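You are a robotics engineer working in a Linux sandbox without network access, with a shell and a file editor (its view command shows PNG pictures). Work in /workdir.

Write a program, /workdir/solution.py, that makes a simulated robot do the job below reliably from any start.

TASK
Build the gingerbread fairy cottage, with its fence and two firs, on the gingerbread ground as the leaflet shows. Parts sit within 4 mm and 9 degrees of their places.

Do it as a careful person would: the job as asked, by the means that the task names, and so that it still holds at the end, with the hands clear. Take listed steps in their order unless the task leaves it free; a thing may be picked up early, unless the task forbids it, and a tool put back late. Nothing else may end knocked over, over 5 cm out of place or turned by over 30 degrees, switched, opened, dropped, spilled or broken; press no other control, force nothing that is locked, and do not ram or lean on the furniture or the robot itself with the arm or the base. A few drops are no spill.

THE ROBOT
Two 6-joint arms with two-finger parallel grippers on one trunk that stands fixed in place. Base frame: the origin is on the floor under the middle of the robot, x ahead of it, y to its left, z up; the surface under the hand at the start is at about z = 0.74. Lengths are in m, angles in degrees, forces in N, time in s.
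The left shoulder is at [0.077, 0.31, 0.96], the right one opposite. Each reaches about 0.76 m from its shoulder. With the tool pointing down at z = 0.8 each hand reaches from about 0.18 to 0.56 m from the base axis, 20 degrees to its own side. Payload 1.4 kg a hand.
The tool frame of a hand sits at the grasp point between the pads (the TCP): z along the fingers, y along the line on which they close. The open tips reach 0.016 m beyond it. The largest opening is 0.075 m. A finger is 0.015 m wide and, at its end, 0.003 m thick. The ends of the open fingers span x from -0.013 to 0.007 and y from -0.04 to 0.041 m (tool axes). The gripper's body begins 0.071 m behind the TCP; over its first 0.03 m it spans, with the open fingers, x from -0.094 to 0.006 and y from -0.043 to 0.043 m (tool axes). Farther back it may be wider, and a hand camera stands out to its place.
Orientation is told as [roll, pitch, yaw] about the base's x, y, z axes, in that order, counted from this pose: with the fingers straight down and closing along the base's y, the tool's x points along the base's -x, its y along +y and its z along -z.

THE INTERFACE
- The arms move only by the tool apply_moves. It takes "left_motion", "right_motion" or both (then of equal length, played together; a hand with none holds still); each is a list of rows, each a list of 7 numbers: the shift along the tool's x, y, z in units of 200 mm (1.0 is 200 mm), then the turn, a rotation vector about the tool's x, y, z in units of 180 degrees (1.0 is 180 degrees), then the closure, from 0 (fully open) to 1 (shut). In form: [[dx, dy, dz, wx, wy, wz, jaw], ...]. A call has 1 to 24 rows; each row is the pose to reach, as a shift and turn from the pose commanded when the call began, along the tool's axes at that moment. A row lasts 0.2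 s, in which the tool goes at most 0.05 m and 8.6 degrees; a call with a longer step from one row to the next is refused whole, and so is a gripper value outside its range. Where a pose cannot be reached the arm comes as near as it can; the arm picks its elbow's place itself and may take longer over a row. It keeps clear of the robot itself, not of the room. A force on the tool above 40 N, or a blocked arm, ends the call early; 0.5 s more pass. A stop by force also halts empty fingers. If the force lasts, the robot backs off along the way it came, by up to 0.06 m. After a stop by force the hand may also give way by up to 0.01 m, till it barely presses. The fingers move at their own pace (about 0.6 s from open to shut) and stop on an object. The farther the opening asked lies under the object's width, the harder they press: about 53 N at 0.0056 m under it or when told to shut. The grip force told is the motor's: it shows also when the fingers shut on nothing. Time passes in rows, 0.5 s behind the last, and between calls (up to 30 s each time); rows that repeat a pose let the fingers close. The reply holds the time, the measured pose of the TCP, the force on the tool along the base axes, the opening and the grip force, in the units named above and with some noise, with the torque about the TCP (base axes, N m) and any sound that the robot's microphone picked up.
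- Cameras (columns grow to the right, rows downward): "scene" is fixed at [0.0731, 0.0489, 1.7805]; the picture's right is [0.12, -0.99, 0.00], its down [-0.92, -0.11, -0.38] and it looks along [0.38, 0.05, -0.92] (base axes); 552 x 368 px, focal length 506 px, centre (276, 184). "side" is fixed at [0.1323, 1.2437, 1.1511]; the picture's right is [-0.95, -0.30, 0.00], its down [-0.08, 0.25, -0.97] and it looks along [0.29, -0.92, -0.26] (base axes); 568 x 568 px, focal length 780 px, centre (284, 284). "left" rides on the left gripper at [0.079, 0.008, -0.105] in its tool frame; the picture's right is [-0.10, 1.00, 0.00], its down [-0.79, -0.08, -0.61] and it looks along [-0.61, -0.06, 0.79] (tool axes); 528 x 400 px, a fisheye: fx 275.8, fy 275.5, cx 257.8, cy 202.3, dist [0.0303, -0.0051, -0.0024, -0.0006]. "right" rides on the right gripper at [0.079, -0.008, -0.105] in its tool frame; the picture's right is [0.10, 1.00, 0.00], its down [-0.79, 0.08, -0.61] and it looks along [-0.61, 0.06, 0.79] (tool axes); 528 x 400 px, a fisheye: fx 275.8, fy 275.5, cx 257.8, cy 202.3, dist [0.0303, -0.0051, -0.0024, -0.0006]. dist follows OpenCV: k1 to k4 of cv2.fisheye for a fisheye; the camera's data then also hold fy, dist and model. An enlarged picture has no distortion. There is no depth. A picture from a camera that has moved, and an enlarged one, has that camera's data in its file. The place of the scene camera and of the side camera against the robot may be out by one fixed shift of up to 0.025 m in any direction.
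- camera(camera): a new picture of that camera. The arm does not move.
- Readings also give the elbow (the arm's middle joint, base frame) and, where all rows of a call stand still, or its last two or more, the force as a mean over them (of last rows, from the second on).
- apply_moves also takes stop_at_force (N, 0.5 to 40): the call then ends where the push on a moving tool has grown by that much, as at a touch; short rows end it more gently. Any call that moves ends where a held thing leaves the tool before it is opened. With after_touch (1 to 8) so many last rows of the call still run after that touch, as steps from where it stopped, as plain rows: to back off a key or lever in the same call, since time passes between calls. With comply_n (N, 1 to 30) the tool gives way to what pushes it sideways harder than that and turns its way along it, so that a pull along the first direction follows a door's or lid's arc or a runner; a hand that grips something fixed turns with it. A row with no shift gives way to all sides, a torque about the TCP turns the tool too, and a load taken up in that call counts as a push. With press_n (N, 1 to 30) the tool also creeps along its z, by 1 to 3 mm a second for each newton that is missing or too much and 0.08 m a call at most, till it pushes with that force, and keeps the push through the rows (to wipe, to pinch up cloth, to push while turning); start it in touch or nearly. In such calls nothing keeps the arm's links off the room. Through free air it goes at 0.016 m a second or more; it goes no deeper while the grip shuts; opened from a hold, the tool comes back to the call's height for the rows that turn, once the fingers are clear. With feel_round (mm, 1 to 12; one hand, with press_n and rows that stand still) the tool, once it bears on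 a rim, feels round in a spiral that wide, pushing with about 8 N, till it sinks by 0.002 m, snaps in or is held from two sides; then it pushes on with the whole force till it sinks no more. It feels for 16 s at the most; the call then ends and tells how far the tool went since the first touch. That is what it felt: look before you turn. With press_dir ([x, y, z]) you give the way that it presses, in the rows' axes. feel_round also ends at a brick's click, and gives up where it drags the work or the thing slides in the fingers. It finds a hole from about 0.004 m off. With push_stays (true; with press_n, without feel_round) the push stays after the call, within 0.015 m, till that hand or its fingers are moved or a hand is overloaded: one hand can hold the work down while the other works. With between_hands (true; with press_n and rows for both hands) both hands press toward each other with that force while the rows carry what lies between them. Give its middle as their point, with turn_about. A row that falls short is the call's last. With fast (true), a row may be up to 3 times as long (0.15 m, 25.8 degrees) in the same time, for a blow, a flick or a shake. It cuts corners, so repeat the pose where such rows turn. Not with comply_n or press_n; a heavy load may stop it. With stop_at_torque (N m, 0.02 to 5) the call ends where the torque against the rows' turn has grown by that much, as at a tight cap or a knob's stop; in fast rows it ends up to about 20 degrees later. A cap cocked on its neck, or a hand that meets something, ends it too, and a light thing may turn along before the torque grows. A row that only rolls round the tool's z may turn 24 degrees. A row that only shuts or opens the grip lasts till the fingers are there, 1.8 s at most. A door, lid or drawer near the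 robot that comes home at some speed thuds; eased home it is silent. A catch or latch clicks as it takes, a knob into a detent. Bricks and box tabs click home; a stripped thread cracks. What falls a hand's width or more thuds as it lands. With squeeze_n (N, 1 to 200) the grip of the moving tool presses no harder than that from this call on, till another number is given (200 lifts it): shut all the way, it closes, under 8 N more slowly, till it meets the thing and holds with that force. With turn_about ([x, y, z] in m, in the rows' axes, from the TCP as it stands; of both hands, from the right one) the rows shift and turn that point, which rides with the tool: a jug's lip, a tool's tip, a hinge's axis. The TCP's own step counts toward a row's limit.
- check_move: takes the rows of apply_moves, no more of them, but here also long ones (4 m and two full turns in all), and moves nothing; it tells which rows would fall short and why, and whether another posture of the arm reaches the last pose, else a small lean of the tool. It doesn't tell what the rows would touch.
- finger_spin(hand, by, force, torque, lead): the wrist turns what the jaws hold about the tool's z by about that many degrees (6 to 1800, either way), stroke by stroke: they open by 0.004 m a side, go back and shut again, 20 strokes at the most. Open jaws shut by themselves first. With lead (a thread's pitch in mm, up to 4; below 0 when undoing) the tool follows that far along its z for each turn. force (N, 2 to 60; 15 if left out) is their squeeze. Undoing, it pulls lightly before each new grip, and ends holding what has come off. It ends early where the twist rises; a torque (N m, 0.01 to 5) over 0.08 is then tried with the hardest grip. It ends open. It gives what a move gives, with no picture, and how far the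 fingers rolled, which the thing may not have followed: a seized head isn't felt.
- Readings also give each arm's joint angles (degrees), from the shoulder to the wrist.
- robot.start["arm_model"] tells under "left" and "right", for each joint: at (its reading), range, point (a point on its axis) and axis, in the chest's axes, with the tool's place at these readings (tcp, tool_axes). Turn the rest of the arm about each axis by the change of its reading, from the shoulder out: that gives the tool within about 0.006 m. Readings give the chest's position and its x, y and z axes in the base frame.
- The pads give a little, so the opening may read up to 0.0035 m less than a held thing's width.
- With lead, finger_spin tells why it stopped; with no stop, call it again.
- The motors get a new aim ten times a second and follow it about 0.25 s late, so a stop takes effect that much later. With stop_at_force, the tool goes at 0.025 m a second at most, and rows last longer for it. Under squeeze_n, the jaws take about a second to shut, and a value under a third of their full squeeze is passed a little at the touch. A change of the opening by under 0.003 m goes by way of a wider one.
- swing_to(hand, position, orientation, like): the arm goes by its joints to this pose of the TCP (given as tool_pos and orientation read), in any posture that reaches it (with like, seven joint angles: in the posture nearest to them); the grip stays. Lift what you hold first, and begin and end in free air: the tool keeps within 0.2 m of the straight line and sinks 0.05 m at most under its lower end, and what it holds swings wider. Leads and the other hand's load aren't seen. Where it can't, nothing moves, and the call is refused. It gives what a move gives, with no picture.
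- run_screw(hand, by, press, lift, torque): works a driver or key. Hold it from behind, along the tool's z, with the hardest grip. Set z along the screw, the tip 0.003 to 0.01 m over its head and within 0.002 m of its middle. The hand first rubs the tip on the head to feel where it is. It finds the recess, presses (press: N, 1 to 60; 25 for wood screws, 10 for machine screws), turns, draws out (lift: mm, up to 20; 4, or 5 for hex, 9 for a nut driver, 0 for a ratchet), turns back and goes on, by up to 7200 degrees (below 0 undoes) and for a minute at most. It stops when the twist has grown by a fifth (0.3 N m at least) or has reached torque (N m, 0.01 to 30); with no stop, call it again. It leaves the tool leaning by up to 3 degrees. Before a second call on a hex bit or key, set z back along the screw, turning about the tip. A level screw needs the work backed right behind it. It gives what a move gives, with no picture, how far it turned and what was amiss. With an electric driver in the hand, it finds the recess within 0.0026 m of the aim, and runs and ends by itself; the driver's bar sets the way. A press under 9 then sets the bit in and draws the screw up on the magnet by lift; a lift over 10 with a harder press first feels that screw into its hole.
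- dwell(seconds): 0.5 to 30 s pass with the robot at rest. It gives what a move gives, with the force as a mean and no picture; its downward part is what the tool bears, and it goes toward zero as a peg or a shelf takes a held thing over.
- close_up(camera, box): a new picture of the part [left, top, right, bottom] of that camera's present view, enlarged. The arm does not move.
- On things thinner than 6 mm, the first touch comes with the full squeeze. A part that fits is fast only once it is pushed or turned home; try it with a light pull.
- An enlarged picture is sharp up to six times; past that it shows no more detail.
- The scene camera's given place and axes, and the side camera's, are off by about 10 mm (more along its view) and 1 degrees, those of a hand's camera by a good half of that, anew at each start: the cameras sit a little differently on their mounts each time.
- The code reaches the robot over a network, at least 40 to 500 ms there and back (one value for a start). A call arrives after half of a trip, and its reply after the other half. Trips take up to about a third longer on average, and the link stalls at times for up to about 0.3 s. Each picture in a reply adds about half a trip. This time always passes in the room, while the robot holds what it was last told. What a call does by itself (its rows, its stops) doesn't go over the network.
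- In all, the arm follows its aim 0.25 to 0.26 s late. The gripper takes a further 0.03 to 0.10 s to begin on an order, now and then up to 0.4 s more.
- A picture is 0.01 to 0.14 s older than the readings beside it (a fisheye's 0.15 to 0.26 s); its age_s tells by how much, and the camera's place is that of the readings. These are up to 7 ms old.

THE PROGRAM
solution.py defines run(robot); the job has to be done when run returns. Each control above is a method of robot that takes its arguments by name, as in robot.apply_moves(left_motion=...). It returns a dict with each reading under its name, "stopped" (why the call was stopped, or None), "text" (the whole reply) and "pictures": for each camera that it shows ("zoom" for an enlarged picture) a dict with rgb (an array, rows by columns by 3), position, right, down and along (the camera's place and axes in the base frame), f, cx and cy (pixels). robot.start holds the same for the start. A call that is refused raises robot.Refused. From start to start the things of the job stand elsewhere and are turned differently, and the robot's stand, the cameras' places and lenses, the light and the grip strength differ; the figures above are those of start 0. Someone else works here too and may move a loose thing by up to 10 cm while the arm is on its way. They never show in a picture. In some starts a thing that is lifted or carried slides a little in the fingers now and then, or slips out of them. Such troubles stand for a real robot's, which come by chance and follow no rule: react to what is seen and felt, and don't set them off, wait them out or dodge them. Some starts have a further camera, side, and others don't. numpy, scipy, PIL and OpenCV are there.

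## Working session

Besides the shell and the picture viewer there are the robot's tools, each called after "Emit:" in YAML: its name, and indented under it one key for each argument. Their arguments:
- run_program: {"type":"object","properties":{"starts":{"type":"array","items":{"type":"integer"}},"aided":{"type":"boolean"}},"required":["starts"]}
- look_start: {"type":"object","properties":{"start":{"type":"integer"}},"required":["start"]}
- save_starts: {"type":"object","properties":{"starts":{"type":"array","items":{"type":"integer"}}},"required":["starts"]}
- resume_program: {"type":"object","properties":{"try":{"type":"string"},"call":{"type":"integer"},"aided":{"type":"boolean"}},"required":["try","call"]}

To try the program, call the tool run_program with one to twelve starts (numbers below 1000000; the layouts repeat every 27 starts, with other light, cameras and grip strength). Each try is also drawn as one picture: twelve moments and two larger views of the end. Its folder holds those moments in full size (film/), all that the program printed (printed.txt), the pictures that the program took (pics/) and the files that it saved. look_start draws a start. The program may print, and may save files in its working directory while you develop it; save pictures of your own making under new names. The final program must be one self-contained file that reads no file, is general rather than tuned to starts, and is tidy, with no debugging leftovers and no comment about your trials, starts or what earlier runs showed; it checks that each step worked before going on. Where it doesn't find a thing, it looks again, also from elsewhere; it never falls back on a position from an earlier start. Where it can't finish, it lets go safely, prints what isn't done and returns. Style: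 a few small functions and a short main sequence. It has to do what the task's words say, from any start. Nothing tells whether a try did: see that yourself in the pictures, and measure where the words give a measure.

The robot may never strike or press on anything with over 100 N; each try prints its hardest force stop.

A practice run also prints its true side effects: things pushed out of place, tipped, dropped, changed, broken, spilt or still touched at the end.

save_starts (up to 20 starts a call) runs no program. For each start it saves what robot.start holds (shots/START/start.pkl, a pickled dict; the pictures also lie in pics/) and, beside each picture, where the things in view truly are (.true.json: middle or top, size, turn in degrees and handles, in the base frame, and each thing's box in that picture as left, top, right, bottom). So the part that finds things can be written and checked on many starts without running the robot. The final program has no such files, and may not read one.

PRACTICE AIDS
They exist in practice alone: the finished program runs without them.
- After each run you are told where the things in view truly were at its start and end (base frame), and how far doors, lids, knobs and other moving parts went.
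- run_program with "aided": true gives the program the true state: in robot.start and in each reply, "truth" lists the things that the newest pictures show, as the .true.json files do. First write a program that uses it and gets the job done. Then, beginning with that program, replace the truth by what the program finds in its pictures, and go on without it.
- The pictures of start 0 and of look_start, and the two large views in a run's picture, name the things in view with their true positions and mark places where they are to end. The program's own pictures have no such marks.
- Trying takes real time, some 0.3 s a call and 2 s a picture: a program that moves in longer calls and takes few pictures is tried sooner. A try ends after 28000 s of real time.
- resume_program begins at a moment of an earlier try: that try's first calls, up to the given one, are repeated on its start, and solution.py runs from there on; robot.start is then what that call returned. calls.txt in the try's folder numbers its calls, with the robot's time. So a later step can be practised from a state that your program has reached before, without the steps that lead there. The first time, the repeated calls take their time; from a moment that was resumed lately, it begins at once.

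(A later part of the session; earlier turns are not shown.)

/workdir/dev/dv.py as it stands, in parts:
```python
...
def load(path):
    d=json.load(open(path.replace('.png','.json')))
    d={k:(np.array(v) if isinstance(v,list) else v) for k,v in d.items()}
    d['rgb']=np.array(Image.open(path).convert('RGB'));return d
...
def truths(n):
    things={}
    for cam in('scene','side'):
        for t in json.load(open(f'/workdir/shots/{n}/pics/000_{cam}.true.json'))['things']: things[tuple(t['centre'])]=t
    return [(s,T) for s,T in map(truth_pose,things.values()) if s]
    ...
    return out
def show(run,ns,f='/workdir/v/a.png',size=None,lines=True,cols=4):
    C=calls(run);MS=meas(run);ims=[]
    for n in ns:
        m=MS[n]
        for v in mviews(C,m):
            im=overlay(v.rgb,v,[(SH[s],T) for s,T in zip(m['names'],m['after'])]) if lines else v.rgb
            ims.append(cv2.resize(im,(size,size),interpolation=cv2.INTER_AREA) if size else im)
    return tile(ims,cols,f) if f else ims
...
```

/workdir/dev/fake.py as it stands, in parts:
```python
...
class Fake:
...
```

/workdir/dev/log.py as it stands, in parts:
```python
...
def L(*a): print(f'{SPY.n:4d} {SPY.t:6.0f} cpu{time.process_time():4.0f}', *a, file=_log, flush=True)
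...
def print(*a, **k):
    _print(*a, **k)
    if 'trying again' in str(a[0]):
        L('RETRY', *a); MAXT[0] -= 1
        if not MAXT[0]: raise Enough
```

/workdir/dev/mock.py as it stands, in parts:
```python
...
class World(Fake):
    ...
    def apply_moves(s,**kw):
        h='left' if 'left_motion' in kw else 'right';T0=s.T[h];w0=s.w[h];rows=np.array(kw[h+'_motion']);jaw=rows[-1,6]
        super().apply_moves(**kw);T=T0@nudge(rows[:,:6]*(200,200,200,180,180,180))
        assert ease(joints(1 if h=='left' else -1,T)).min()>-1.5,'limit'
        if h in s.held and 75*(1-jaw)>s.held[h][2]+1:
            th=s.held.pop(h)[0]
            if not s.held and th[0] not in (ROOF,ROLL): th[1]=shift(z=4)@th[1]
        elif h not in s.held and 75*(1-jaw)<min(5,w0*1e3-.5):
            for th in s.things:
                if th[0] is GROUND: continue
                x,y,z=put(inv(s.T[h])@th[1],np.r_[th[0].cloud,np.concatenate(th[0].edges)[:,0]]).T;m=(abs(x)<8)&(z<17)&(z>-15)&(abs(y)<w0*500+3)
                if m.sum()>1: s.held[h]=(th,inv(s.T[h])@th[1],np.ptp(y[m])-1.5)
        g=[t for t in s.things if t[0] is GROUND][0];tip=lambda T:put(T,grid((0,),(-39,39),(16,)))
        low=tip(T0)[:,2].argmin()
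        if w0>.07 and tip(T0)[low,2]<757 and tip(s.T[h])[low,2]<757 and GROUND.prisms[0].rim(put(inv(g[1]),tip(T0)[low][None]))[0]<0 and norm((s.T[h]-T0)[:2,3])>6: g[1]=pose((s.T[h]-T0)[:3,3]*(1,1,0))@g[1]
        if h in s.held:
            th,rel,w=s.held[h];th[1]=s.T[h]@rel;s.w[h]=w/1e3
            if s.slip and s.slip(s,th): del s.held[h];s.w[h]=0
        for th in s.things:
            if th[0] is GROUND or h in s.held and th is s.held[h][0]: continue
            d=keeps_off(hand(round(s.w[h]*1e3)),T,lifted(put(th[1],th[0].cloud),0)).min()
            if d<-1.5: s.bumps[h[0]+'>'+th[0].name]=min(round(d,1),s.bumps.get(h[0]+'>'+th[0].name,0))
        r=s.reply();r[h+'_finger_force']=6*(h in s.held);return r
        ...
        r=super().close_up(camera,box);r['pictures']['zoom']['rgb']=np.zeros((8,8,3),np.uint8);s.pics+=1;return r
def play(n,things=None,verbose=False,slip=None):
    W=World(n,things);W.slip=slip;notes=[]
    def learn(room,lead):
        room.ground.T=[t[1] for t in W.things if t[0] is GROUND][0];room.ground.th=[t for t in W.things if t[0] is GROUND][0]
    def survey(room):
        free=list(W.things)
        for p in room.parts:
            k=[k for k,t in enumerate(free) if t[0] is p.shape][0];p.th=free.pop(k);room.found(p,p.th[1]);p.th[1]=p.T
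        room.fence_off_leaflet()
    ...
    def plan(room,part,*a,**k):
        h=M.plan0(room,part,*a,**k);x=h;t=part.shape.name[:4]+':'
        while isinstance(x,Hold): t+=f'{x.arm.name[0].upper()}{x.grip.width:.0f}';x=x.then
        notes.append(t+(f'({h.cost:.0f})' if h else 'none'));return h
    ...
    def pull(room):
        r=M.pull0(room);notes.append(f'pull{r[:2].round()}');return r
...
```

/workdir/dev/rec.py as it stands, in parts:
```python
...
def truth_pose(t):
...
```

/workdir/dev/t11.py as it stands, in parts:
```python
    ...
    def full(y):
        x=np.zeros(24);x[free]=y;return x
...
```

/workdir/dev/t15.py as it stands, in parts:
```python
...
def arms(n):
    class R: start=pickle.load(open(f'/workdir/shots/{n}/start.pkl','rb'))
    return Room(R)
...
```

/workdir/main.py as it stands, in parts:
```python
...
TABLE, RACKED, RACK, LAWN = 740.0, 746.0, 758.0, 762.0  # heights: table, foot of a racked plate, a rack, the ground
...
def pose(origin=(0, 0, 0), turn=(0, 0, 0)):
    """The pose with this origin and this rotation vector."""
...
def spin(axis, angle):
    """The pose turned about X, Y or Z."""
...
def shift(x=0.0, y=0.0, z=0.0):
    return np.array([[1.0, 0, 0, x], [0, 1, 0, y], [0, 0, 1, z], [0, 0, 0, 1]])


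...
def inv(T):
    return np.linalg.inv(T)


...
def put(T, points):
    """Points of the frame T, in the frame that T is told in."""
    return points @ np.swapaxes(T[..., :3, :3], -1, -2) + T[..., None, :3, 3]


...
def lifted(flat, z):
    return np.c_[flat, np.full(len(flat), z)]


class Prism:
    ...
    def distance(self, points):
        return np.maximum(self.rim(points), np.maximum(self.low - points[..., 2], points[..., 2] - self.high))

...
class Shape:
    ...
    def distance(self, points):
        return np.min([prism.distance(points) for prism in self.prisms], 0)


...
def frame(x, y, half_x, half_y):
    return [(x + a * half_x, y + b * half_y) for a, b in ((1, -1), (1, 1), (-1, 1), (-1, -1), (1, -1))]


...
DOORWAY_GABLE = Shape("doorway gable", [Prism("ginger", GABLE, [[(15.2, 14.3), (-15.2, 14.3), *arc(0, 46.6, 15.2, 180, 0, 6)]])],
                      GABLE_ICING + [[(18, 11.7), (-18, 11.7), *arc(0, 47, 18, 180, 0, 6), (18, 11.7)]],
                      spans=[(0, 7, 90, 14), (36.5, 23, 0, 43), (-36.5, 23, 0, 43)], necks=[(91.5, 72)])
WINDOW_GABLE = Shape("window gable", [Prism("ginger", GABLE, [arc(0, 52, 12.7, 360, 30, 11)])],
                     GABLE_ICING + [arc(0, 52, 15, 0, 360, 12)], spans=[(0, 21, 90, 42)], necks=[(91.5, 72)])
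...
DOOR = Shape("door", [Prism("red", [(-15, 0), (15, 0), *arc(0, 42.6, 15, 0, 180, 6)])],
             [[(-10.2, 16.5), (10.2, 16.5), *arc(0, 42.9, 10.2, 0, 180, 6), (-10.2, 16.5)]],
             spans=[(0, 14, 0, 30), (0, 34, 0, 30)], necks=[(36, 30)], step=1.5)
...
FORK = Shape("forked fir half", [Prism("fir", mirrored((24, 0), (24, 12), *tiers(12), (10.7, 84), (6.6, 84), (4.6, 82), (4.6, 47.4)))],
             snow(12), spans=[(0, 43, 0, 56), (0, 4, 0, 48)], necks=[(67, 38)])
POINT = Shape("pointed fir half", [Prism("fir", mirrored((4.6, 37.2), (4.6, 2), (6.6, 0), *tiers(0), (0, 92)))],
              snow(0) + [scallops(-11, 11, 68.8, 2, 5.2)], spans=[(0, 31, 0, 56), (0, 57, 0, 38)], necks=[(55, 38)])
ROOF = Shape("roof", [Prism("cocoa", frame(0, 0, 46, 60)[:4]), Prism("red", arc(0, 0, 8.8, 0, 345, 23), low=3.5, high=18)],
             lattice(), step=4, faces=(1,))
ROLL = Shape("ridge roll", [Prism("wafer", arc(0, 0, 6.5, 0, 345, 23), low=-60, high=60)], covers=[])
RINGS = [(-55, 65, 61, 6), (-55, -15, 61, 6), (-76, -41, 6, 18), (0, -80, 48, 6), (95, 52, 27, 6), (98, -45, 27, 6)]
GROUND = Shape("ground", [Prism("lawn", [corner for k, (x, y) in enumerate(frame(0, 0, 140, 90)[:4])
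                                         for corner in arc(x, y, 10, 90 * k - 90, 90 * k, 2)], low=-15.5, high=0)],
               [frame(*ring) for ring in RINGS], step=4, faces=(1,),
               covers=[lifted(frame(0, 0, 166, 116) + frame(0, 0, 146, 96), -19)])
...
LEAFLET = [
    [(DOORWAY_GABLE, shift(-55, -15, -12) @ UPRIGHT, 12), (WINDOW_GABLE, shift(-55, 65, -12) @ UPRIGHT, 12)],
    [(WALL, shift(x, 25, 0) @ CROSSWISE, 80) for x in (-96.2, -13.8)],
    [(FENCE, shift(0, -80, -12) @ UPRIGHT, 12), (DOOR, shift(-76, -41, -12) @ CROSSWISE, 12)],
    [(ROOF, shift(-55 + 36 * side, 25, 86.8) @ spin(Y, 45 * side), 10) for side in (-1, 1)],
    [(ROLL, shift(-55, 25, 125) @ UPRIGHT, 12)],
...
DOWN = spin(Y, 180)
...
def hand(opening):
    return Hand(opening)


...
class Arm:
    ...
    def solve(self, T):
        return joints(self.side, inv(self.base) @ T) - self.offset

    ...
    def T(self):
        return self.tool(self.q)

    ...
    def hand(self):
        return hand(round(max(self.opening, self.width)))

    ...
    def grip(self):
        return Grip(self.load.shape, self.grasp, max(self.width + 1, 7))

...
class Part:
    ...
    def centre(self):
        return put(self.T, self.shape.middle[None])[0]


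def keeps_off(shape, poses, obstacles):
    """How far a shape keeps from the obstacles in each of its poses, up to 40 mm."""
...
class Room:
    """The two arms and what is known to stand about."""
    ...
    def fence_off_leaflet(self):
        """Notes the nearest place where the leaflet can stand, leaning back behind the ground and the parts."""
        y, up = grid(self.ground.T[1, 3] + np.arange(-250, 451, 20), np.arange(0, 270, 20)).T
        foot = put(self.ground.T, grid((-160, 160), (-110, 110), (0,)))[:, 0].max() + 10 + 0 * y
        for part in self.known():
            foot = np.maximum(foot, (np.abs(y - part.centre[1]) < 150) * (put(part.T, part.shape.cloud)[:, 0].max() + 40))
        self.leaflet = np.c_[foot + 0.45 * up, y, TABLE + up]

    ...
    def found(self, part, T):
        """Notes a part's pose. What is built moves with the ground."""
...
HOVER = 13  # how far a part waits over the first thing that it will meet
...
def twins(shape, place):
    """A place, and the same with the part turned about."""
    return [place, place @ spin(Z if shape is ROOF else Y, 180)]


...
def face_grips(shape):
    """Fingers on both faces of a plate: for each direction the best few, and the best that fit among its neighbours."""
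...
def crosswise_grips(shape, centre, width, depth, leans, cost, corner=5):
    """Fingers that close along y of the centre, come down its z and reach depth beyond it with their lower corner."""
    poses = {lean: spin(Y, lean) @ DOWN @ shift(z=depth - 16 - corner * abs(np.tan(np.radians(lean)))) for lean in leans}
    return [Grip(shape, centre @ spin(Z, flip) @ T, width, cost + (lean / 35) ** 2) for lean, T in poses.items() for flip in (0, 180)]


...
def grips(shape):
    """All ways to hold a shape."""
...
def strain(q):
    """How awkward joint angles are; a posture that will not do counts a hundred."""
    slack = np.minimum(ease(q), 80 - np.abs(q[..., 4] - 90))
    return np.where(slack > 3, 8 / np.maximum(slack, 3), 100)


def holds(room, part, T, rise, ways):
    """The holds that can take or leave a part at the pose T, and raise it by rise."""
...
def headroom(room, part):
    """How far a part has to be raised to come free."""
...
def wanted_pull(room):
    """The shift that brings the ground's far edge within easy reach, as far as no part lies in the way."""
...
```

```bash
cd /workdir && grep -h -B1 "start_in" runs/022_start8/log.txt runs/022_start9/log.txt runs/022_start6/log.txt | cut -c1-150 | head -50; sed -i 's/^def play(n,things=None,verbose=False,slip=None):/M.LAG=M.LAG*0;M.STICK=M.STICK*0\ndef play(n,things=None,verbose=False,slip=None):/' dev/mock.py
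```

```text
(no output)
```

```bash
cd /workdir/dev && (time python3 mock.py 8 2 > /tmp/m1.txt 2>&1 &  python3 mock.py 0 4 > /tmp/m2.txt 2>&1; wait); cat /tmp/m1.txt /tmp/m2.txt
```

```text
8 robot 1271s calls 696 pics 168 cpu 204s {} pull[-22.  -9.] door:L7(1) wind:L7(1) wall:L7(3) fenc:R7(1) door:R7(4) roof:L18(1) [the fingers missed the roof; trying again] roof:L18(2) roof:L18(1) roof:L18(2) roof:L18(3) ridg:L13(3) fork:R7(1) poin:R38(5) poin:R38(4)
2 robot 514s calls 278 pics 70 cpu 166s {} pull[-144.  -58.] pull[-0. -0.] door:L72(16) wind:L72(17) wall:L7(3) fenc:R7(3) door:none [no hand can bring the door to its place; trying again] [Stopped because the door could not be put in. Not built in: door, roof, roof, ridge roll, forked fir half, forked fir half, pointed fir half, pointed fir half]
0 robot 1141s calls 620 pics 150 cpu 265s {} pull[-85. -27.] pull[-0. -0.] door:L7(2) wind:L7R7(8) wall:L7(3) fenc:R7(1) door:R7(4) roof:L18R7(7) [the fingers missed the roof; trying again] roof:L18R7(8) roof:L18(2) [the fingers missed the roof; trying again] roof:L18(3) ridg:L13(3) fork:R38(17) fork:R7(3) poin:none [no hand can bring the pointed fir half to its place; trying again] [Stopped because the pointed fir half could not be put in. Not built in: pointed fir half, pointed fir half]
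4 robot 181s calls 84 pics 27 cpu 25s {} pull[-25.   0.] door:L72(17) wind:none [no hand can bring the window gable to its place; trying again] [Stopped because the window gable could not be put in. Not built in: window gable, wall, wall, fence, door, roof, roof, ridge roll, forked fir half, forked fir half, pointed fir half, pointed fir half]
real	6m11.772s
user	6m4.883s
sys	0m1.794s
```

```bash
cd /workdir/dev && sed -i 's/&(z<17)&/\&(z<15.5)\&/' mock.py && cat > t42.py <<'E'
"planner only: for each layout the plans for all parts"
from fake import *
np.set_printoptions(precision=0,suppress=True,linewidth=220)
def setup(n):
    room=M.Room(Fake(n));free=list(truths(n))
    room.ground.T=[t[1] for t in free if t[0] is GROUND][0]
    for p in room.parts:
        k=[k for k,t in enumerate(free) if t[0] is p.shape][0];room.found(p,free.pop(k)[1])
    room.fence_off_leaflet();return room
def chain_(h):
    t=''
    while isinstance(h,Hold): t+=f'{h.arm.name[0].upper()}{h.grip.width:.0f}';h=h.then
    return t
def walk(room):
    for step in LEAFLET:
        if step[0][0] is step[-1][0]: step=sorted(step,key=lambda item:-(room.ground.T@item[1])[0,3])
        for shape,place,entry in step:
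            part=min((p for p in room.parts if p.shape is shape and p.place is None),key=lambda p:p.centre[0]);part.place,part.entry=place,entry
            yield part
            part.T=room.ground.T@place;part.built=True
def counts(room,part):
    ways=grips(part.shape);S=holds(room,part,part.T,headroom(room,part),ways)
    G=[h for tw in twins(part.shape,part.place) for h in holds(room,part,room.ground.T@tw,part.entry+HOVER,ways)]
    f=lambda H:' '.join(f'{k}x{v}' for k,v in sorted(collections.Counter(f'{h.arm.name[0].upper()}{h.grip.width:.0f}' for h in H).items()))
    return f'at {part.centre} S[{f(S)}] G[{f(G)}]'
import collections
if __name__=='__main__':
  for n in map(int,sys.argv[1:]):
    room=setup(n);pull=wanted_pull(room);T=room.ground.T
    if pull[0]<-30: room.ground.T=pose(pull)@T
    out=f'{n} G{T[:2,3]} yaw {np.degrees(np.arctan2(T[1,0],T[0,0])):.0f} pull{pull[:2]}';more=[]
    for part in walk(room):
        t=time.time();h=plan(room,part,0);out+=f' {part.shape.name[:4]}:{chain_(h)}'+(f'({h.cost:.0f})' if h else 'NONE')
        if not h or h.cost>14: more.append(f'    {part.shape.name} {counts(room,part)}')
    print(out,*more,sep='\n',flush=True)
E
(python3 t42.py 0 1 2 3 4 5 6 > /tmp/m1.txt 2>&1 &  python3 t42.py 7 8 9 10 11 12 13 > /tmp/m2.txt 2>&1; wait); cat /tmp/m1.txt /tmp/m2.txt
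```

```text
0 G[470.  77.] yaw -9 pull[-85. -27.] door:L7(2) wind:L7R7(8) wall:L7(3) wall:L7(2) fenc:R7(1) door:R7(4) roof:L18R7(7) roof:L18(2) ridg:L13(3) fork:R38(17) fork:R7(3) poin:NONE poin:R38(6)
    forked fir half at [ 490. -267.  788.] S[R38x6 R7x46] G[L38x28 L7x6 R38x4]
    pointed fir half at [ 540. -271.  792.] S[R38x5 R7x55] G[L38x4 L7x7]
1 G[528. 126.] yaw -88 pull[-4. -2.] door:L72(16) wind:L72(17) wall:L7(4) wall:L7(3) fenc:R7(2) door:L7(4) roof:L18R7L7(11) roof:L18(1) ridg:R13L13(12) fork:R38(17) fork:R7(1) poin:NONE poin:R38(5)
    doorway gable at [576. 446. 811.] S[L72x3] G[L7x96 L72x10 R7x4]
    window gable at [625. 452. 811.] S[L72x2] G[L72x6]
    forked fir half at [ 504. -161.  788.] S[L7x4 R38x5 R7x48] G[L38x4 R38x2]
    pointed fir half at [ 551. -143.  792.] S[R38x4] G[]
2 G[537. 172.] yaw -176 pull[-144.  -58.] door:L72(16) wind:L72(17) wall:L7(3) wall:L7(3) fenc:R7(3) door:NONE roof:L18R7(7) roof:L18(1) ridg:R13(5) fork:R7(2) fork:R7(3) poin:R38L56R38(21) poin:R38L56R38(22)
    doorway gable at [605. 404. 811.] S[L72x2] G[L7x46 L72x26 R7x20 R72x4]
    window gable at [655. 400. 811.] S[L72x1] G[L7x41 L72x12 R7x30 R72x6]
    door at [ 486. -133.  775.] S[R30x5 R7x46] G[L7x33]
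    pointed fir half at [ 586. -128.  792.] S[R38x3] G[L38x8 L7x5 R38x6]
    pointed fir half at [ 602. -231.  792.] S[R38x3] G[L38x10 L7x10 R38x4]
3 G[470. 125.] yaw 11 pull[-88. -35.] door:L72(16) wind:L72(17) wall:L7(3) wall:L7(2) fenc:R7(1) door:R7(4) roof:L18(2) roof:L18(3) ridg:NONE fork:R38(18) fork:L38(17) poin:R7(6) poin:NONE
    doorway gable at [568. 396. 811.] S[L72x3] G[L7x48 L72x14 R7x22 R72x12]
    window gable at [618. 396. 811.] S[L72x2] G[L7x40 L72x24 R7x8 R72x8]
    ridge roll at [ 635. -107.  746.] S[] G[L13x112 R13x52]
    forked fir half at [ 493. -234.  788.] S[R38x6 R7x44] G[L38x10 L7x6 R38x12]
    forked fir half at [ 501. -130.  788.] S[L38x1 R38x5 R7x26] G[L38x26 L7x12]
    pointed fir half at [ 550. -134.  792.] S[R38x4 R7x34] G[L38x6 L7x10]
4 G[522.  49.] yaw -90 pull[-25.   0.] door:L72(17) wind:NONE wall:L7(4) wall:NONE fenc:R7(1) door:R7(4) roof:L18(1) roof:NONE ridg:L13(3) fork:R38(17) fork:R7(1) poin:R38L56R38(23) poin:R38(4)
    doorway gable at [659. 393. 811.] S[L72x1] G[L7x84 L72x10 R7x12 R72x2]
    window gable at [709. 398. 811.] S[] G[L72x6]
    wall at [605. 388. 776.] S[] G[L7x2]
    roof at [388. 295. 758.] S[L18x102] G[R18x96]
    forked fir half at [ 554. -226.  788.] S[R38x5 R7x26] G[L38x2 R38x6 R7x6]
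    pointed fir half at [ 603. -217.  792.] S[R38x3] G[R38x6]
5 G[526. 104.] yaw -87 pull[-38. -15.] door:L7(1) wind:L72(17) wall:L7(3) wall:L7(3) fenc:R7(1) door:R7(5) roof:L18(3) roof:L18(1) ridg:L13(3) fork:R7(2) fork:R7(1) poin:R7L7R38(18) poin:R38(4)
    window gable at [599. 443. 811.] S[L72x2] G[L7x70 L72x8]
    pointed fir half at [ 576. -275.  792.] S[R38x4 R7x30] G[R38x6]
6 G[402.  57.] yaw -165 pull[-25.  -7.] door:L7(1) wind:L72(16) wall:L7(4) wall:L7(3) fenc:R7(1) door:L7R7L7(17) roof:L18R7(7) roof:L18(1) ridg:L13(3) fork:R7(1) fork:R7(1) poin:R38(4) poin:R38(4)
    window gable at [550. 380. 811.] S[L72x4] G[L7x34 L72x8 R7x32 R72x16]
    door at [ 429. -195.  775.] S[L7x1 R30x5 R7x50] G[L7x8]
7 G[495.  99.] yaw -95 pull[-20.  -8.] door:L72(16) wind:L72(17) wall:L7(3) wall:L7(3) fenc:R7(1) door:L7(4) roof:L18(1) roof:L18(3) ridg:NONE fork:R7(5) fork:R7(1) poin:R38(6) poin:R38(4)
    doorway gable at [568. 428. 811.] S[L72x3] G[L7x110 L72x10 R7x12]
    window gable at [617. 429. 811.] S[L72x2] G[L72x8 R7x2]
    ridge roll at [ 648. -346.  746.] S[R13x10] G[L13x48]
8 G[476.  65.] yaw -93 pull[-22.  -9.] door:L7(1) wind:L7(1) wall:L7(3) wall:L7(3) fenc:R7(1) door:R7(4) roof:L18(1) roof:L18(3) ridg:L13(3) fork:R7(1) fork:R7(1) poin:R38(5) poin:R38(4)
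9 G[359. -22.] yaw 11 pull[23. -9.] door:L7(1) wind:L72(16) wall:L7(3) wall:L7(2) fenc:R7(1) door:R7(3) roof:L18(4) roof:L18(2) ridg:R13(2) fork:R7(2) fork:R38(16) poin:R7(4) poin:R7(6)
    window gable at [536. 333. 811.] S[L72x4] G[L7x46 L72x14 R7x20 R72x14]
    forked fir half at [ 389. -262.  788.] S[R38x8 R7x42] G[L38x12 L7x10 R38x16]
10 G[518.  13.] yaw -88 pull[-33.  13.] door:L72(16) wind:L72(17) wall:L7(4) wall:L7(3) fenc:R7(1) door:R7(4) roof:L18R7L7(11) roof:L18(1) ridg:NONE fork:R7(2) fork:R7(1) poin:R38(6) poin:R38(4)
    doorway gable at [555. 296. 811.] S[L72x4] G[L7x78 L72x10 R7x24 R72x4]
    window gable at [605. 293. 811.] S[L72x3] G[L7x57 L72x6 R7x4 R72x2]
    ridge roll at [ 627. -235.  746.] S[R13x1] G[L13x48 R13x6]
11 G[402.   6.] yaw -91 pull[ 45. -18.] door:L7(1) wind:L7(1) wall:L7(2) wall:L7(3) fenc:R7(1) door:R7(5) roof:L18(1) roof:L18R7L18(12) ridg:NONE fork:R7(1) fork:R7(1) poin:R38(4) poin:R38(4)
    ridge roll at [ 665. -317.  746.] S[] G[L13x70 R13x34]
12 G[498. 110.] yaw -90 pull[-2. -1.] door:L72(16) wind:L72(17) wall:L7(3) wall:L7(3) fenc:R7(1) door:L7(4) roof:L18(1) roof:L18(3) ridg:L13(3) fork:R38(17) fork:R7(1) poin:R7L7R38(20) poin:R38(4)
    doorway gable at [571. 429. 811.] S[L72x3] G[L7x110 L72x12 R7x10]
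    window gable at [621. 426. 811.] S[L72x2] G[L7x44 L72x8]
    forked fir half at [ 509. -236.  788.] S[R38x6 R7x44] G[L38x6 R38x4]
    pointed fir half at [ 558. -242.  792.] S[R38x5 R7x42] G[R38x2]
13 G[514.  94.] yaw -90 pull[-35. -14.] door:L72(16) wind:L72(17) wall:L7(3) wall:L7(3) fenc:R7(1) door:L7(4) roof:L18(1) roof:L18(3) ridg:L13(2) fork:R7(3) fork:R7(1) poin:R38(6) poin:R38(4)
    doorway gable at [567. 422. 811.] S[L72x3] G[L7x106 L72x12 R7x18 R72x2]
    window gable at [617. 425. 811.] S[L72x2] G[L7x70 L72x8 R7x4]
```

```bash
cd /workdir/dev && python3 - <<'E'
import json,glob
f=sorted(glob.glob('/workdir/shots/1/**/*scene*.true.json',recursive=True))[0]
for t in json.load(open(f)):
    print({k:v for k,v in t.items() if k not in('box','handles')} if isinstance(t,dict) else t)
E
grep -n "def truths" -A14 dv.py; grep -n "def truth_pose" -A22 *.py | head -40
```

```text
time_s
things
54:def truths(n):
55-    things={}
56-    for cam in('scene','side'):
57-        for t in json.load(open(f'/workdir/shots/{n}/pics/000_{cam}.true.json'))['things']: things[tuple(t['centre'])]=t
58-    return [(s,T) for s,T in map(truth_pose,things.values()) if s]
59-def room9(n):
60-    "calibrated room and views of run 009"
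61-    C=calls(f'009_start{n}');LOG,parts=pickle.load(open(f'/workdir/runs/009_start{n}/log.pkl','rb'));cal,G=pickle.load(open(f'/workdir/runs/009_start{n}/cal.pkl','rb'))
62-    class R: start=pickle.load(open(f'/workdir/shots/{n}/start.pkl','rb'))
63-    room=Room(R);room.ground.T=G
64-    calibrate(room,{a:cal[a.name][3] for a in room.arms})
65-    out=[]
66-    for e in LOG:
67-        a=room.arms[e['arm']=='right'];p=pic(C[e['call']]);T=a.tool(e['reading'])
68-        out.append((e['tag'],p,T@a.mount,[(Hand(e['width']),T)],a))
dv.py:53:exec(open('/workdir/dev/rec.py').read().split('def truth_pose')[1].join(['def truth_pose','']))
dv.py-54-def truths(n):
dv.py-55-    things={}
dv.py-56-    for cam in('scene','side'):
dv.py-57-        for t in json.load(open(f'/workdir/shots/{n}/pics/000_{cam}.true.json'))['things']: things[tuple(t['centre'])]=t
dv.py-58-    return [(s,T) for s,T in map(truth_pose,things.values()) if s]
dv.py-59-def room9(n):
dv.py-60-    "calibrated room and views of run 009"
dv.py-61-    C=calls(f'009_start{n}');LOG,parts=pickle.load(open(f'/workdir/runs/009_start{n}/log.pkl','rb'));cal,G=pickle.load(open(f'/workdir/runs/009_start{n}/cal.pkl','rb'))
dv.py-62-    class R: start=pickle.load(open(f'/workdir/shots/{n}/start.pkl','rb'))
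dv.py-63-    room=Room(R);room.ground.T=G
dv.py-64-    calibrate(room,{a:cal[a.name][3] for a in room.arms})
dv.py-65-    out=[]
dv.py-66-    for e in LOG:
dv.py-67-        a=room.arms[e['arm']=='right'];p=pic(C[e['call']]);T=a.tool(e['reading'])
dv.py-68-        out.append((e['tag'],p,T@a.mount,[(Hand(e['width']),T)],a))
dv.py-69-    return room,out,parts
dv.py-70-def toldT(d,h):
dv.py-71-    T=pose(np.array(d[h+'_tool_pos'])*1e3);T[:3,:3]=Rotation.from_euler('xyz',d[h+'_orientation'],degrees=True).as_matrix();return T@DOWN
dv.py-72-def moves(run):
dv.py-73-    "(call no, side, aims incl. the one before, reading, reply)"
dv.py-74-    aim={};out=[]
dv.py-75-    for i,(name,kw,d) in enumerate(calls(run)):
--
rec.py:19:def truth_pose(t):
rec.py-20-    n = t['name']; c = np.array(t['centre']) * 1e3; yaw = t.get('yaw', 0)
rec.py-21-    if 'ground' in n: return GROUND, pose((c[0], c[1], LAWN)) @ spin(Z, yaw)
rec.py-22-    if 'roof' in n and 'board' not in n: return ROOF, pose(c - (0, 0, 9)) @ spin(Z, yaw)
rec.py-23-    if 'roll' in n: return ROLL, pose(c) @ spin(Z, yaw) @ spin(X, 90)
rec.py-24-    for key, shape in (('doorway', DOORWAY_GABLE), ('window', WINDOW_GABLE), ('wall', WALL), ('cottage door', DOOR), ('fence', FENCE), ('forked', FORK), ('pointed', POINT)):
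rec.py-25-        if key in n: return shape, pose(c) @ spin(Z, yaw) @ spin(X, 90 - t['tilt']) @ pose(-shape.middle)
rec.py-26-    return None, None
```

```bash
cd /workdir/dev && python3 - <<'E'
import json,glob
things={}
for cam in('scene','side'):
  for t in json.load(open(f'/workdir/shots/1/pics/000_{cam}.true.json'))['things']: things[t['name']+str(t['centre'])]=t
for t in things.values(): print(t['name'],t['centre'],t.get('size'),t.get('yaw'))
E
cat > t43.py <<'E'
from dv import *
def alltruth(n):
    things={}
    for cam in('scene','side'):
        for t in json.load(open(f'/workdir/shots/{n}/pics/000_{cam}.true.json'))['things']: things[tuple(t['centre'])]=t
    return list(things.values())
if __name__=='__main__':
  S=.28;ims=[]
  for n in range(14):
    im=np.full((int(600*S),int(1150*S),3),255,np.uint8);px=lambda P:np.int32(np.c_[(620-P[:,1])*S,(800-P[:,0])*S])
    for sy in(300,-300): cv2.circle(im,tuple(map(int,px(np.array([[60,sy]]))[0])),int(516*S),(200,200,200),1)
    for t in alltruth(n):
        s,T=truth_pose(t)
        if s is None:
            c=np.array(t['centre'])*1e3;z=np.array(t['size'])*1e3
            if max(z)>500: continue
            P=put(pose(c)@spin(Z,t.get('yaw',0)),lifted(frame(0,0,z[0]/2,z[1]/2),0));cv2.polylines(im,[px(P)],1,(120,120,120),1)
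        elif s is GROUND:
            cv2.polylines(im,[px(put(T,lifted(frame(0,0,160,110),0)))],1,(0,150,0),1)
            for r in RINGS: cv2.polylines(im,[px(put(T,lifted(frame(*r),0)))],1,(0,150,0),1)
        else:
            for p in px(put(T,s.cloud)):
                if 0<=p[1]<im.shape[0]: im[p[1],p[0]]={'ginger':(0,120,220),'red':(0,0,255),'fir':(0,90,0),'cocoa':(30,50,90),'wafer':(255,0,200)}[s.colour]
    cv2.putText(im,str(n),(3,14),0,.5,(0,0,0),1);im[-1]=0;im[:,-1]=0;ims.append(im)
  ims.append(ims[0]*0);cv2.imwrite('/workdir/v/a.png',np.vstack([np.hstack(ims[k:k+3]) for k in range(0,15,3)]))
E
python3 t43.py
```

```text
gingerbread ground [0.528, 0.126, 0.751] [0.32, 0.22, 0.022] -88.0
doorway gable [0.576, 0.446, 0.811] [0.156, 0.007, 0.13] -83.0
window gable [0.625, 0.452, 0.811] [0.156, 0.007, 0.13] -83.0
cottage door [0.454, -0.169, 0.775] [0.03, 0.007, 0.058] -69.0
cottage fence [0.488, -0.26, 0.771] [0.09, 0.007, 0.05] -69.0
cottage wall [0.472, 0.433, 0.776] [0.116, 0.007, 0.06] -83.0
forked fir half [0.504, -0.161, 0.788] [0.072, 0.007, 0.084] -69.0
pointed fir half [0.551, -0.143, 0.792] [0.072, 0.007, 0.092] -69.0
cottage wall [0.521, 0.439, 0.776] [0.116, 0.007, 0.06] -83.0
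forked fir half [0.54, -0.258, 0.788] [0.072, 0.007, 0.084] -69.0
pointed fir half [0.587, -0.241, 0.792] [0.072, 0.007, 0.092] -69.0
cottage roof [0.322, 0.551, 0.76] [0.092, 0.12, 0.025] 102.0
cottage roof [0.331, 0.152, 0.752] [0.092, 0.12, 0.025] -6.0
wafer ridge roll [0.366, -0.278, 0.754] [0.013, 0.12, 0.013] -25.0
marble roof board [0.348, 0.456, 0.744] [0.28, 0.1, 0.008] -86.0
moss brownie [0.388, -0.43, 0.758] [0.05, 0.085, 0.02] -90.0Traceback (most recent call last):
  File "/workdir/dev/t43.py", line 15, in <module>
    c=np.array(t['centre'])*1e3;z=np.array(t['size'])*1e3
                                           ~^^^^^^^^
KeyError: 'size'
```

View /workdir/v/a.png

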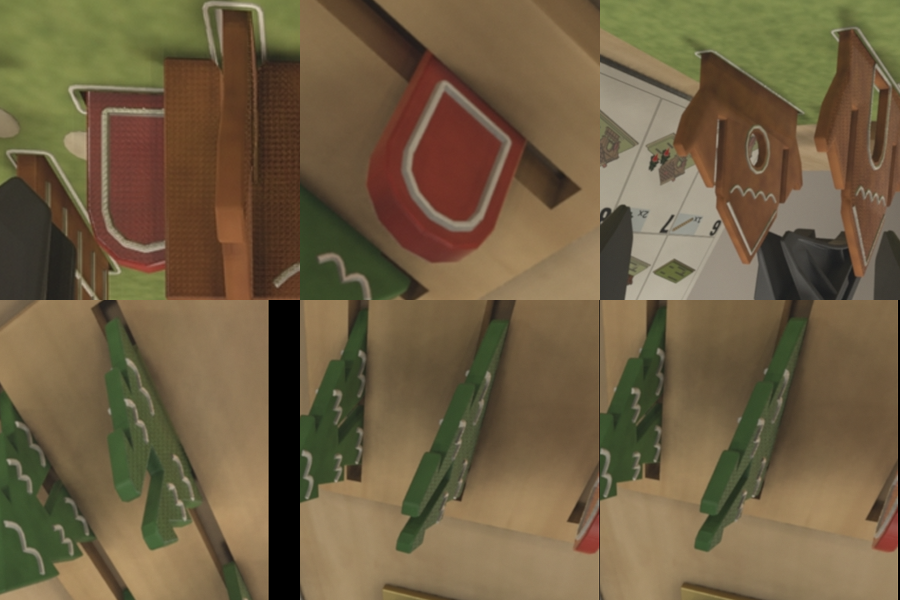

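```bash
cd /workdir/dev && python3 - <<'E'
from t43 import *
names=set()
for n in range(14):
    for t in alltruth(n):
        if truth_pose(t)[0] is None and t['name'] not in names: names.add(t['name']);print(n,{k:v for k,v in t.items() if k not in('box','handles')})
E
sed -i "s/c=np.array(t\['centre'\])\*1e3;z=np.array(t\['size'\])\*1e3/c=np.array(t['centre'])*1e3;z=np.array(t.get('size',(.6,0,0)))*1e3/" t43.py; python3 t43.py
```

```text
0 {'name': 'marble roof board', 'centre': [0.329, 0.371, 0.744], 'size': [0.28, 0.1, 0.008], 'yaw': -88.0, 'tilt': 0, 'foot_top_z': [0.74, 0.748]}
0 {'name': 'moss brownie', 'centre': [0.388, -0.43, 0.758], 'size': [0.05, 0.085, 0.02], 'yaw': -90.0, 'tilt': 0, 'foot_top_z': [0.748, 0.768]}
2 {'name': 'green brownie box right front ear', 'centre': [0.395, -0.591, 0.741], 'moves': 'turns', 'axis': [1.0, 0.0, 0.0], 'pivot': [0.394, -0.62, 0.741], 'now': -0.0, 'shut_open': [90.0, 0.0]}
7 {'name': 'marble brownie board', 'centre': [0.448, -0.43, 0.744], 'size': [0.1, 0.24, 0.008], 'yaw': -90.0, 'tilt': 0, 'foot_top_z': [0.74, 0.748]}
9 {'name': 'marble wafer board', 'centre': [0.248, -0.28, 0.748], 'size': [0.16, 0.06, 0.016], 'yaw': -90.0, 'tilt': 0, 'foot_top_z': [0.74, 0.756]}
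11 {'name': 'fir drying rack', 'centre': [0.395, -0.292, 0.749], 'size': [0.21, 0.15, 0.018], 'yaw': -91.0, 'tilt': 0, 'foot_top_z': [0.74, 0.758]}
```

View /workdir/v/a.png

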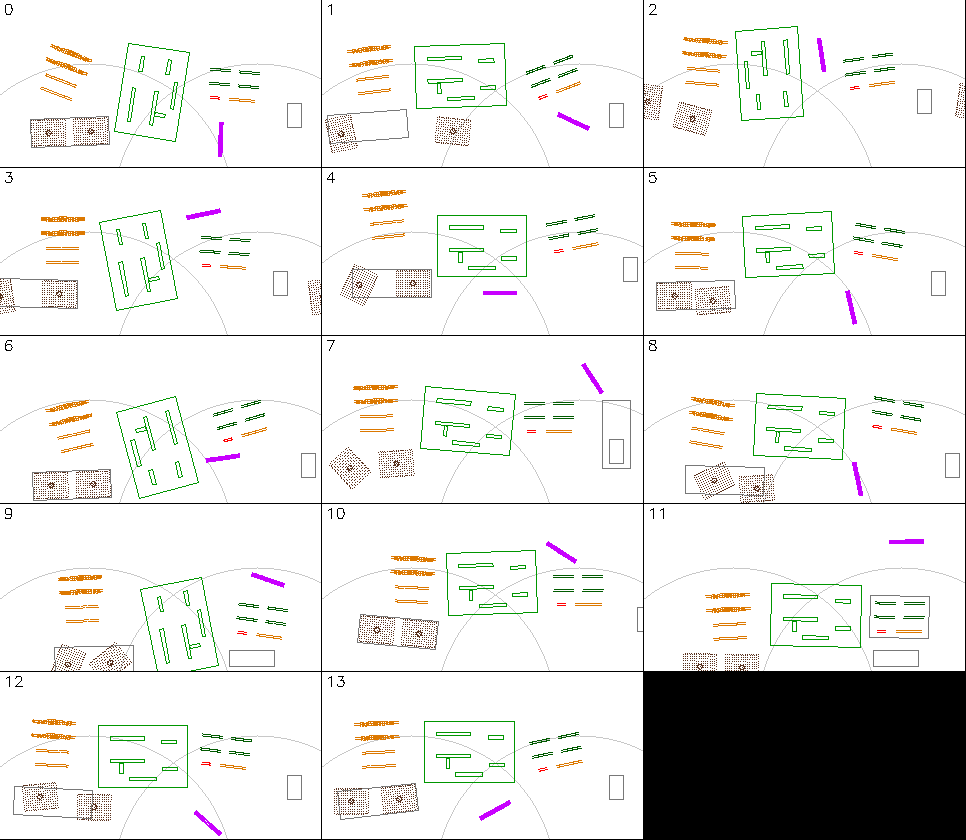

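```bash
cd /workdir/dev && cat > t44.py <<'E'
"for each ground pose: the parts that the natural arm cannot put in"
from t42 import *
room=setup(8);room.leaflet=np.zeros((0,3))
items=[i for s in LEAFLET for i in s];tags='DWwwFdrrRffpp';nat=[0,0,0,0,1,1,0,0,1,1,1,1,1]
# grips that are free among the built parts, ignoring reach
free=[]
for k,(shape,place,entry) in enumerate(items):
    obs=lifted(np.concatenate([np.array([[999.,999,999]])]+[put(T,s.cloud) for s,T,_ in items[:k]]),0);L=[]
    for tw in twins(shape,place):
        for g in grips(shape):
            if shape is ROOF and g.width==7 or g.cost>5.2: continue
            if shape not in(ROOF,ROLL) and (g.T[1,2]>-.65): continue
            T=np.array([tw@g.T,tw@g.away,shift(z=(entry+HOVER)/2)@tw@g.T,shift(z=entry+HOVER)@tw@g.T]);h=hand(g.opening)
            if keeps_off(h,T,obs).min()>2 and put(T[0],h.corners)[:,2].min()>9 and put(T[0],h.tips)[:,2].min()>1: L.append((T,g.width))
    free.append((np.array([l[0] for l in L]),np.array([l[1] for l in L])))
for yaw in map(int,sys.argv[1:]):
    print('yaw',yaw,'   y=',*[f'{y:<9d}' for y in range(140,-61,-40)])
    for x in range(480,299,-30):
        row=f'{x:10d}  '
        for y in range(140,-61,-40):
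            G=shift(x,y,LAWN)@spin(Z,yaw);t=''
            for k,(T,w) in enumerate(free):
                ok=strain(room.arms[nat[k]].solve(G@T)).max(1)<1.5
                shape=items[k][0]
                if shape in(DOORWAY_GABLE,WINDOW_GABLE): ok=ok&(w>20)
                elif shape is POINT: ok=ok&(w>20)
                elif shape not in(ROOF,ROLL): ok=ok&(w<20)
                if ok.sum()<(8 if shape in(ROOF,ROLL) else 2): t+=tags[k]
            row+=f'{t or ".":10s}'
        print(row)
E
python3 t44.py -90 0 180 -170; cd ..; for r in 9 6; do ./lg 022_start$r "plan window" 170 | grep -v "measure True\|STATE" | head -24; done
```

```text
yaw -90    y= 140       100       60        20        -20       -60      
       480  dRp       R         rR        rR        r         wr        
       450  dR        R         R         r         r         r         
       420  dR        R         .         .         r         r         
       390  R         .         .         .         r         r         
       360  .         .         .         .         r         r         
       330  .         .         .         .         .         r         
       300  .         .         .         .         .         r         
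yaw 0    y= 140       100       60        20        -20       -60      
       480  rRffpp    rffpp     rffpp     rffpp     rffpp     rffpp     
       450  rffpp     rffpp     rffpp     rffpp     rffpp     rffpp     
       420  rffpp     rffpp     rffpp     rffpp     rffp      rfp       
       390  ffpp      ffpp      rffpp     fp        rfp       rfp       
       360  ffpp      ffpp      fp        fp        fp        r         
       330  ffpp      ffpp      fp        fp        .         .         
       300  ffpp      fp        fp        .         .         .         
yaw 180    y= 140       100       60        20        -20       -60      
       480  wFdrRp    wFdrR     wdr       wdr       Wwwdr     Wwwdr     
       450  wFdrR     wFdrR     wdr       wdr       wdr       Wwwdr     
       420  FdrR      Fdr       wdr       wdr       wdr       wdr       
       390  Fdr       dr        dr        dr        wdr       wdr       
       360  dr        dr        dr        dr        dr        wr        
       330  dr        dr        dr        dr        r         r         
       300  dr        dr        dr        dr        r         r         
yaw -170    y= 140       100       60        20        -20       -60      
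       480  wFdrR     wFdrR     wdr       wdr       wwdr      Wwwdr     
       450  FdrR      wdr       wdr       wdr       wdr       wwdr      
       420  FdrR      dr        dr        wdr       wdr       wdr       
       390  Fdr       dr        dr        dr        dr        wdr       
       360  dr        dr        dr        dr        dr        r         
       330  dr        dr        dr        dr        r         r         
       300  d         d         d         dr        r         r         
 56 128 plan window gable left w72 tips [0 85.8 -1.9] z [0 -0.95 -0.31] cost 3.7;
 62 142 stroke passed -1.8 sq 75.0/0 tool [-1.9 -1.1 -1.8 0 -0.4 -0.2] F [0.0, -1.3, 1.8]
 63 146 stroke passed -0.3 sq 75.2/0 tool [0.8 -0.1 -0.3 0.3 0.3 0.2] F [-2.4, 0.7, 0.7]
 64 148 clasp -> 69.6 7.4
 71 164 stroke passed 6.6 sq 69.0/5 load [1.3 -6.7 3 -0.7 0 0.1] F [0.7, 1.1, -0.1]
 72 167 push_home True [0.2 0.6 -2.1 0.5 0.1 -0.1] F [1.7, -2.5, 3.0]
 74 167 seated window gable True [1.1 0.5 -0.6 -0.6 -0.3 0.]
 78 171 seated window gable True [0.7 0.8 -0.4 0.1 -0.2 0.1]
 78 171 TRUE door[-1 0 0.]t0 wind[-1 0 0.]t0
 80 175 plan wall left w7 tips [1.9 37.3 0.] z [-0.26 -0.97 0.] cost 4.4;
 87 194 stroke passed 2.1 sq 18.9/0 tool [-1.6 0.6 2.1 0 -0.1 0.1] F [-0.3, -1.0, 0.9]
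 88 198 clasp -> 5.7 8.2
 95 215 stroke passed 6.0 sq 5.7/8 load [0.8 -6 -0.2 -0.1 -0.2 -0.] F [0.2, 0.5, 0.1]
 101 229 push_home True [1.4 0.4 -0.2 0.1 0.1 0.3] F [-0.1, 1.4, 2.9]
 103 229 seated wall True [-0.2 -0.1 -0.8 -0.3 0.2 0.6]
 107 233 seated wall True [1.7 -0.6 -0.4 -0.3 0.4 0.8]
 107 233 TRUE door[-1 -3 0.]t2 wind[-1 -3 0.]t3 wall[-1 -2 0.]t0
 109 238 plan wall 
 109 238 RETRY no hand can bring the wall to its place; trying again
 111 247 plan wall 
 111 247 RETRY no hand can bring the wall to its place; trying again
 113 256 plan wall 
 113 256 RETRY no hand can bring the wall to its place; trying again
 115 264 plan wall 
```

```bash
cd /workdir/dev && cat > t45.py <<'E'
from t42 import *
def ways_of(shape):
    w=list(face_grips(shape))
    necks={DOOR:[(22,30),(30,30),(38,30)],FORK:[(41,56),(67,38)],POINT:[(29,56),(55,38)]}[shape]
    for y,width in necks: w+=crosswise_grips(shape,shift(y=y)@spin(X,-90)@spin(Z,90),width,6,range(-63,64,9),3,corner=0)
    return w
def d(g): return f'w{g.width:.0f} tip{put(g.T,np.array([[0,0,16]]))[0]} z{g.T[:3,2]*100} x{g.T[:3,0]*100}'
for n,xy,names in((2,(380,60),['door']),(6,(380,50),['door']),(0,(360,40),['forked fir half','pointed fir half']),(3,(360,40),['forked fir half','pointed fir half'])):
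    room=setup(n);room.ground.T[:2,3]=xy
    for part in walk(room):
        if part.shape.name not in names: continue
        ways=ways_of(part.shape);S=holds(room,part,part.T,headroom(room,part),ways)
        G=[h for tw in twins(part.shape,part.place) for h in holds(room,part,room.ground.T@tw,part.entry+HOVER,ways)]
        direct=[g for g in G if any(s.arm is g.arm and s.grip is g.grip for s in S)]
        R=[]
        for s in S:
            for g in G:
                if g.arm is not s.arm:
                    R.append((hand(s.grip.opening).distance(put(inv(s.grip.T)@g.grip.T,hand(g.grip.opening).cloud)).min(),s,g))
        R.sort(key=lambda r:-r[0]);print(n,part.shape.name,len(S),len(G),'direct',[f'{g.arm.name[0]}{g.grip.width}' for g in direct][:8],'pairs>5:',sum(r[0]>5 for r in R))
        for r in R[:2]: print('    ',round(r[0],1),r[1].arm.name,d(r[1].grip),'|',d(r[2].grip))
E
python3 t45.py
```

```text
2 door 53 33 direct [] pairs>5: 0
     -0.3 right w7 tip[-9. 44.  0.] z[-74. -67.   0.] x[-67.  74.   0.] | w7 tip[-1. 25.  0.] z[ 64. -77.   0.] x[-77. -64.   0.]
     -1.0 right w7 tip[-9. 44.  0.] z[-74. -67.   0.] x[-67.  74.   0.] | w7 tip[-2. 19.  0.] z[ 53. -85.   0.] x[85. 53.  0.]
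6 door 61 8 direct [] pairs>5: 0
     -0.3 right w7 tip[-9. 44.  0.] z[-74. -67.   0.] x[-67.  74.   0.] | w7 tip[-1. 25.  0.] z[ 64. -77.   0.] x[-77. -64.   0.]
     -1.2 right w7 tip[-9. 44.  0.] z[-74. -67.   0.] x[-67.  74.   0.] | w7 tip[-0. 29.  0.] z[ 74. -67.   0.] x[-67. -74.   0.]
0 forked fir half 59 87 direct ['r56', 'r56', 'r56', 'r38', 'r38', 'r38', 'r38'] pairs>5: 2
     6.8 right w38 tip[ 0. 63. -5.] z[  0. -59. -81.] x[ -0. -81.  59.] | w56 tip[-0. 37.  4.] z[ -0. -71.  71.] x[-0. 71. 71.]
     5.4 right w56 tip[ 0. 37. -4.] z[  0. -71. -71.] x[ -0. -71.  71.] | w38 tip[-0. 63.  5.] z[ -0. -59.  81.] x[-0. 81. 59.]
0 forked fir half 45 65 direct ['r7', 'r7', 'r7', 'r56', 'r56', 'r56', 'r56', 'r56'] pairs>5: 0
     2.0 right w56 tip[ 0. 37. -4.] z[  0. -71. -71.] x[ -0. -71.  71.] | w38 tip[-0. 62.  3.] z[ -0. -89.  45.] x[-0. 45. 89.]
     2.0 right w56 tip[ 0. 37. -4.] z[  0. -71. -71.] x[ -0. -71.  71.] | w38 tip[-0. 62.  4.] z[ -0. -81.  59.] x[-0. 59. 81.]
0 pointed fir half 66 13 direct [] pairs>5: 0
     0.6 right w7 tip[-6. 66.  0.] z[-64. -77.   0.] x[-77.  64.   0.] | w7 tip[-13.  20.   0.] z[ 28. -96.   0.] x[96. 28.  0.]
     -1.2 right w7 tip[-0. 46.  0.] z[-74. -67.   0.] x[-67.  74.   0.] | w7 tip[-15.  32.   0.] z[ 41. -91.   0.] x[91. 41.  0.]
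0 pointed fir half 47 11 direct ['r56', 'r38'] pairs>5: 0
     -6.5 right w7 tip[16. 26.  0.] z[-14. -99.   0.] x[-99.  14.   0.] | w7 tip[16. 26.  0.] z[-14. -99.   0.] x[-99.  14.   0.]
     -6.8 right w38 tip[ 0. 49. -2.] z[  0. -95. -31.] x[ -0. -31.  95.] | w38 tip[ 0. 49. -2.] z[  0. -95. -31.] x[ -0. -31.  95.]
3 forked fir half 57 56 direct ['r56', 'r56', 'r38', 'r38', 'r38', 'r56', 'r38'] pairs>5: 0
     -1.2 right w56 tip[ 0. 37. -4.] z[  0. -71. -71.] x[ -0. -71.  71.] | w38 tip[-0. 63.  5.] z[ -0. -59.  81.] x[  0. -81. -59.]
     -2.2 right w38 tip[ 0. 63. -5.] z[  0. -59. -81.] x[ -0. -81.  59.] | w38 tip[-0. 63.  5.] z[ -0. -59.  81.] x[  0. -81. -59.]
3 forked fir half 40 68 direct ['r56', 'r56', 'r38', 'r38', 'r38', 'l56', 'l38', 'l38'] pairs>5: 2
     6.8 right w38 tip[ 0. 63. -5.] z[  0. -59. -81.] x[ -0. -81.  59.] | w56 tip[-0. 37.  4.] z[ -0. -71.  71.] x[-0. 71. 71.]
     5.4 right w56 tip[ 0. 37. -4.] z[  0. -71. -71.] x[ -0. -71.  71.] | w38 tip[-0. 63.  5.] z[ -0. -59.  81.] x[-0. 81. 59.]
3 pointed fir half 59 11 direct ['r7', 'r7', 'r7', 'r38'] pairs>5: 0
     -6.8 right w38 tip[ 0. 49. -2.] z[  0. -95. -31.] x[ -0. -31.  95.] | w38 tip[ 0. 49. -2.] z[  0. -95. -31.] x[ -0. -31.  95.]
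     -10.4 right w7 tip[ 4. 33.  0.] z[-53. -85.   0.] x[-85.  53.   0.] | w38 tip[-0. 49.  2.] z[ -0. -95.  31.] x[  0. -31. -95.]
3 pointed fir half 44 14 direct [] pairs>5: 0
     -1.2 right w7 tip[-0. 46.  0.] z[-74. -67.   0.] x[-67.  74.   0.] | w7 tip[-15.  32.   0.] z[ 41. -91.   0.] x[91. 41.  0.]
     -3.7 right w7 tip[-0. 46.  0.] z[-74. -67.   0.] x[-67.  74.   0.] | w56 tip[-0. 23.  0.] z[  -0. -100.    0.] x[   0.   -0. -100.]
```

```bash
cd /workdir/dev && cat > t46.py <<'E'
from t42 import *
room=setup(8);arm=room.arms[1]
for z in (744,780,800,840,900):
    row=[]
    for lean in (0,10,15,20,30,45):
        for name,R in(('closeRad',spin(Z,90)),('closeTan',spin(Z,0))):
            best=0
            for flip in(0,180):
                r=np.arange(400,760,3.);T=pose(np.c_[60+r,-300+0*r,z+0*r])@spin(Y,-lean)@R@spin(Z,flip)@DOWN
                ok=strain(arm.solve(T))<100
                if ok.any(): best=max(best,r[ok].max())
            row.append(f'{best:.0f}')
        row[-2:]=[f'{lean}:{row[-2]}/{row[-1]}']
    print(z,*row)
import pickle
s=pickle.load(open('/workdir/shots/0/start.pkl','rb'));print([j['range'] for j in s['arm_model']['left']['joints']] if 'joints' in s['arm_model']['left'] else s['arm_model']['left'])
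E
python3 t46.py; python3 -c "
import cv2
a=cv2.imread('/workdir/shots/9/pics/000_scene.png');b=cv2.imread('/workdir/shots/9/pics/000_side.png')
import numpy as np
b=cv2.resize(b,(368,368)) if b is not None else a
cv2.imwrite('/workdir/v/a.png',np.hstack([a,b]))"
```

```text
744 0:523/481 10:565/523 15:583/544 20:604/565 30:643/607 45:691/664
780 0:520/478 10:562/517 15:583/541 20:601/562 30:643/604 45:691/664
800 0:517/475 10:559/514 15:580/538 20:601/559 30:640/601 45:691/661
840 0:508/466 10:550/508 15:571/529 20:592/550 30:634/595 45:691/658
900 0:487/445 10:532/487 15:553/508 20:577/532 30:619/577 45:679/643
{'at': [-30.99, 5.24, 0.0, 103.94, 70.56, 90.65, -30.85], 'range': [[-148.0, 173.0], [-88.0, 118.0], [0.0, 0.0], [2.0, 175.0], [-88.0, 88.0], [2.0, 178.0], [-118.0, 118.0]], 'point': [[0.06, 0.3, -0.0409], [0.0772, 0.3103, 0.0], [0.0772, 0.3103, 0.0], [0.0978, 0.3227, 0.2629], [0.3131, 0.452, 0.2391], [0.3472, 0.4725, 0.1653], [0.3133, 0.4526, 0.1298]], 'axis': [[0.0, 0.0, -1.0], [-0.5149, 0.8573, 0.0], [0.0, 0.0, 0.0], [-0.5149, 0.8573, 0.0], [-0.5149, 0.8573, 0.0], [0.8573, 0.5148, 0.0047], [0.0018, -0.0121, 0.9999]], 'slides': [False, False, False, False, False, False, False], 'tcp': [0.2691, 0.4541, -0.0011], 'tool_axes': [[-1.0, -0.0025, 0.0018], [-0.0025, 0.9999, 0.0122], [-0.0018, 0.0121, -0.9999]]}
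```

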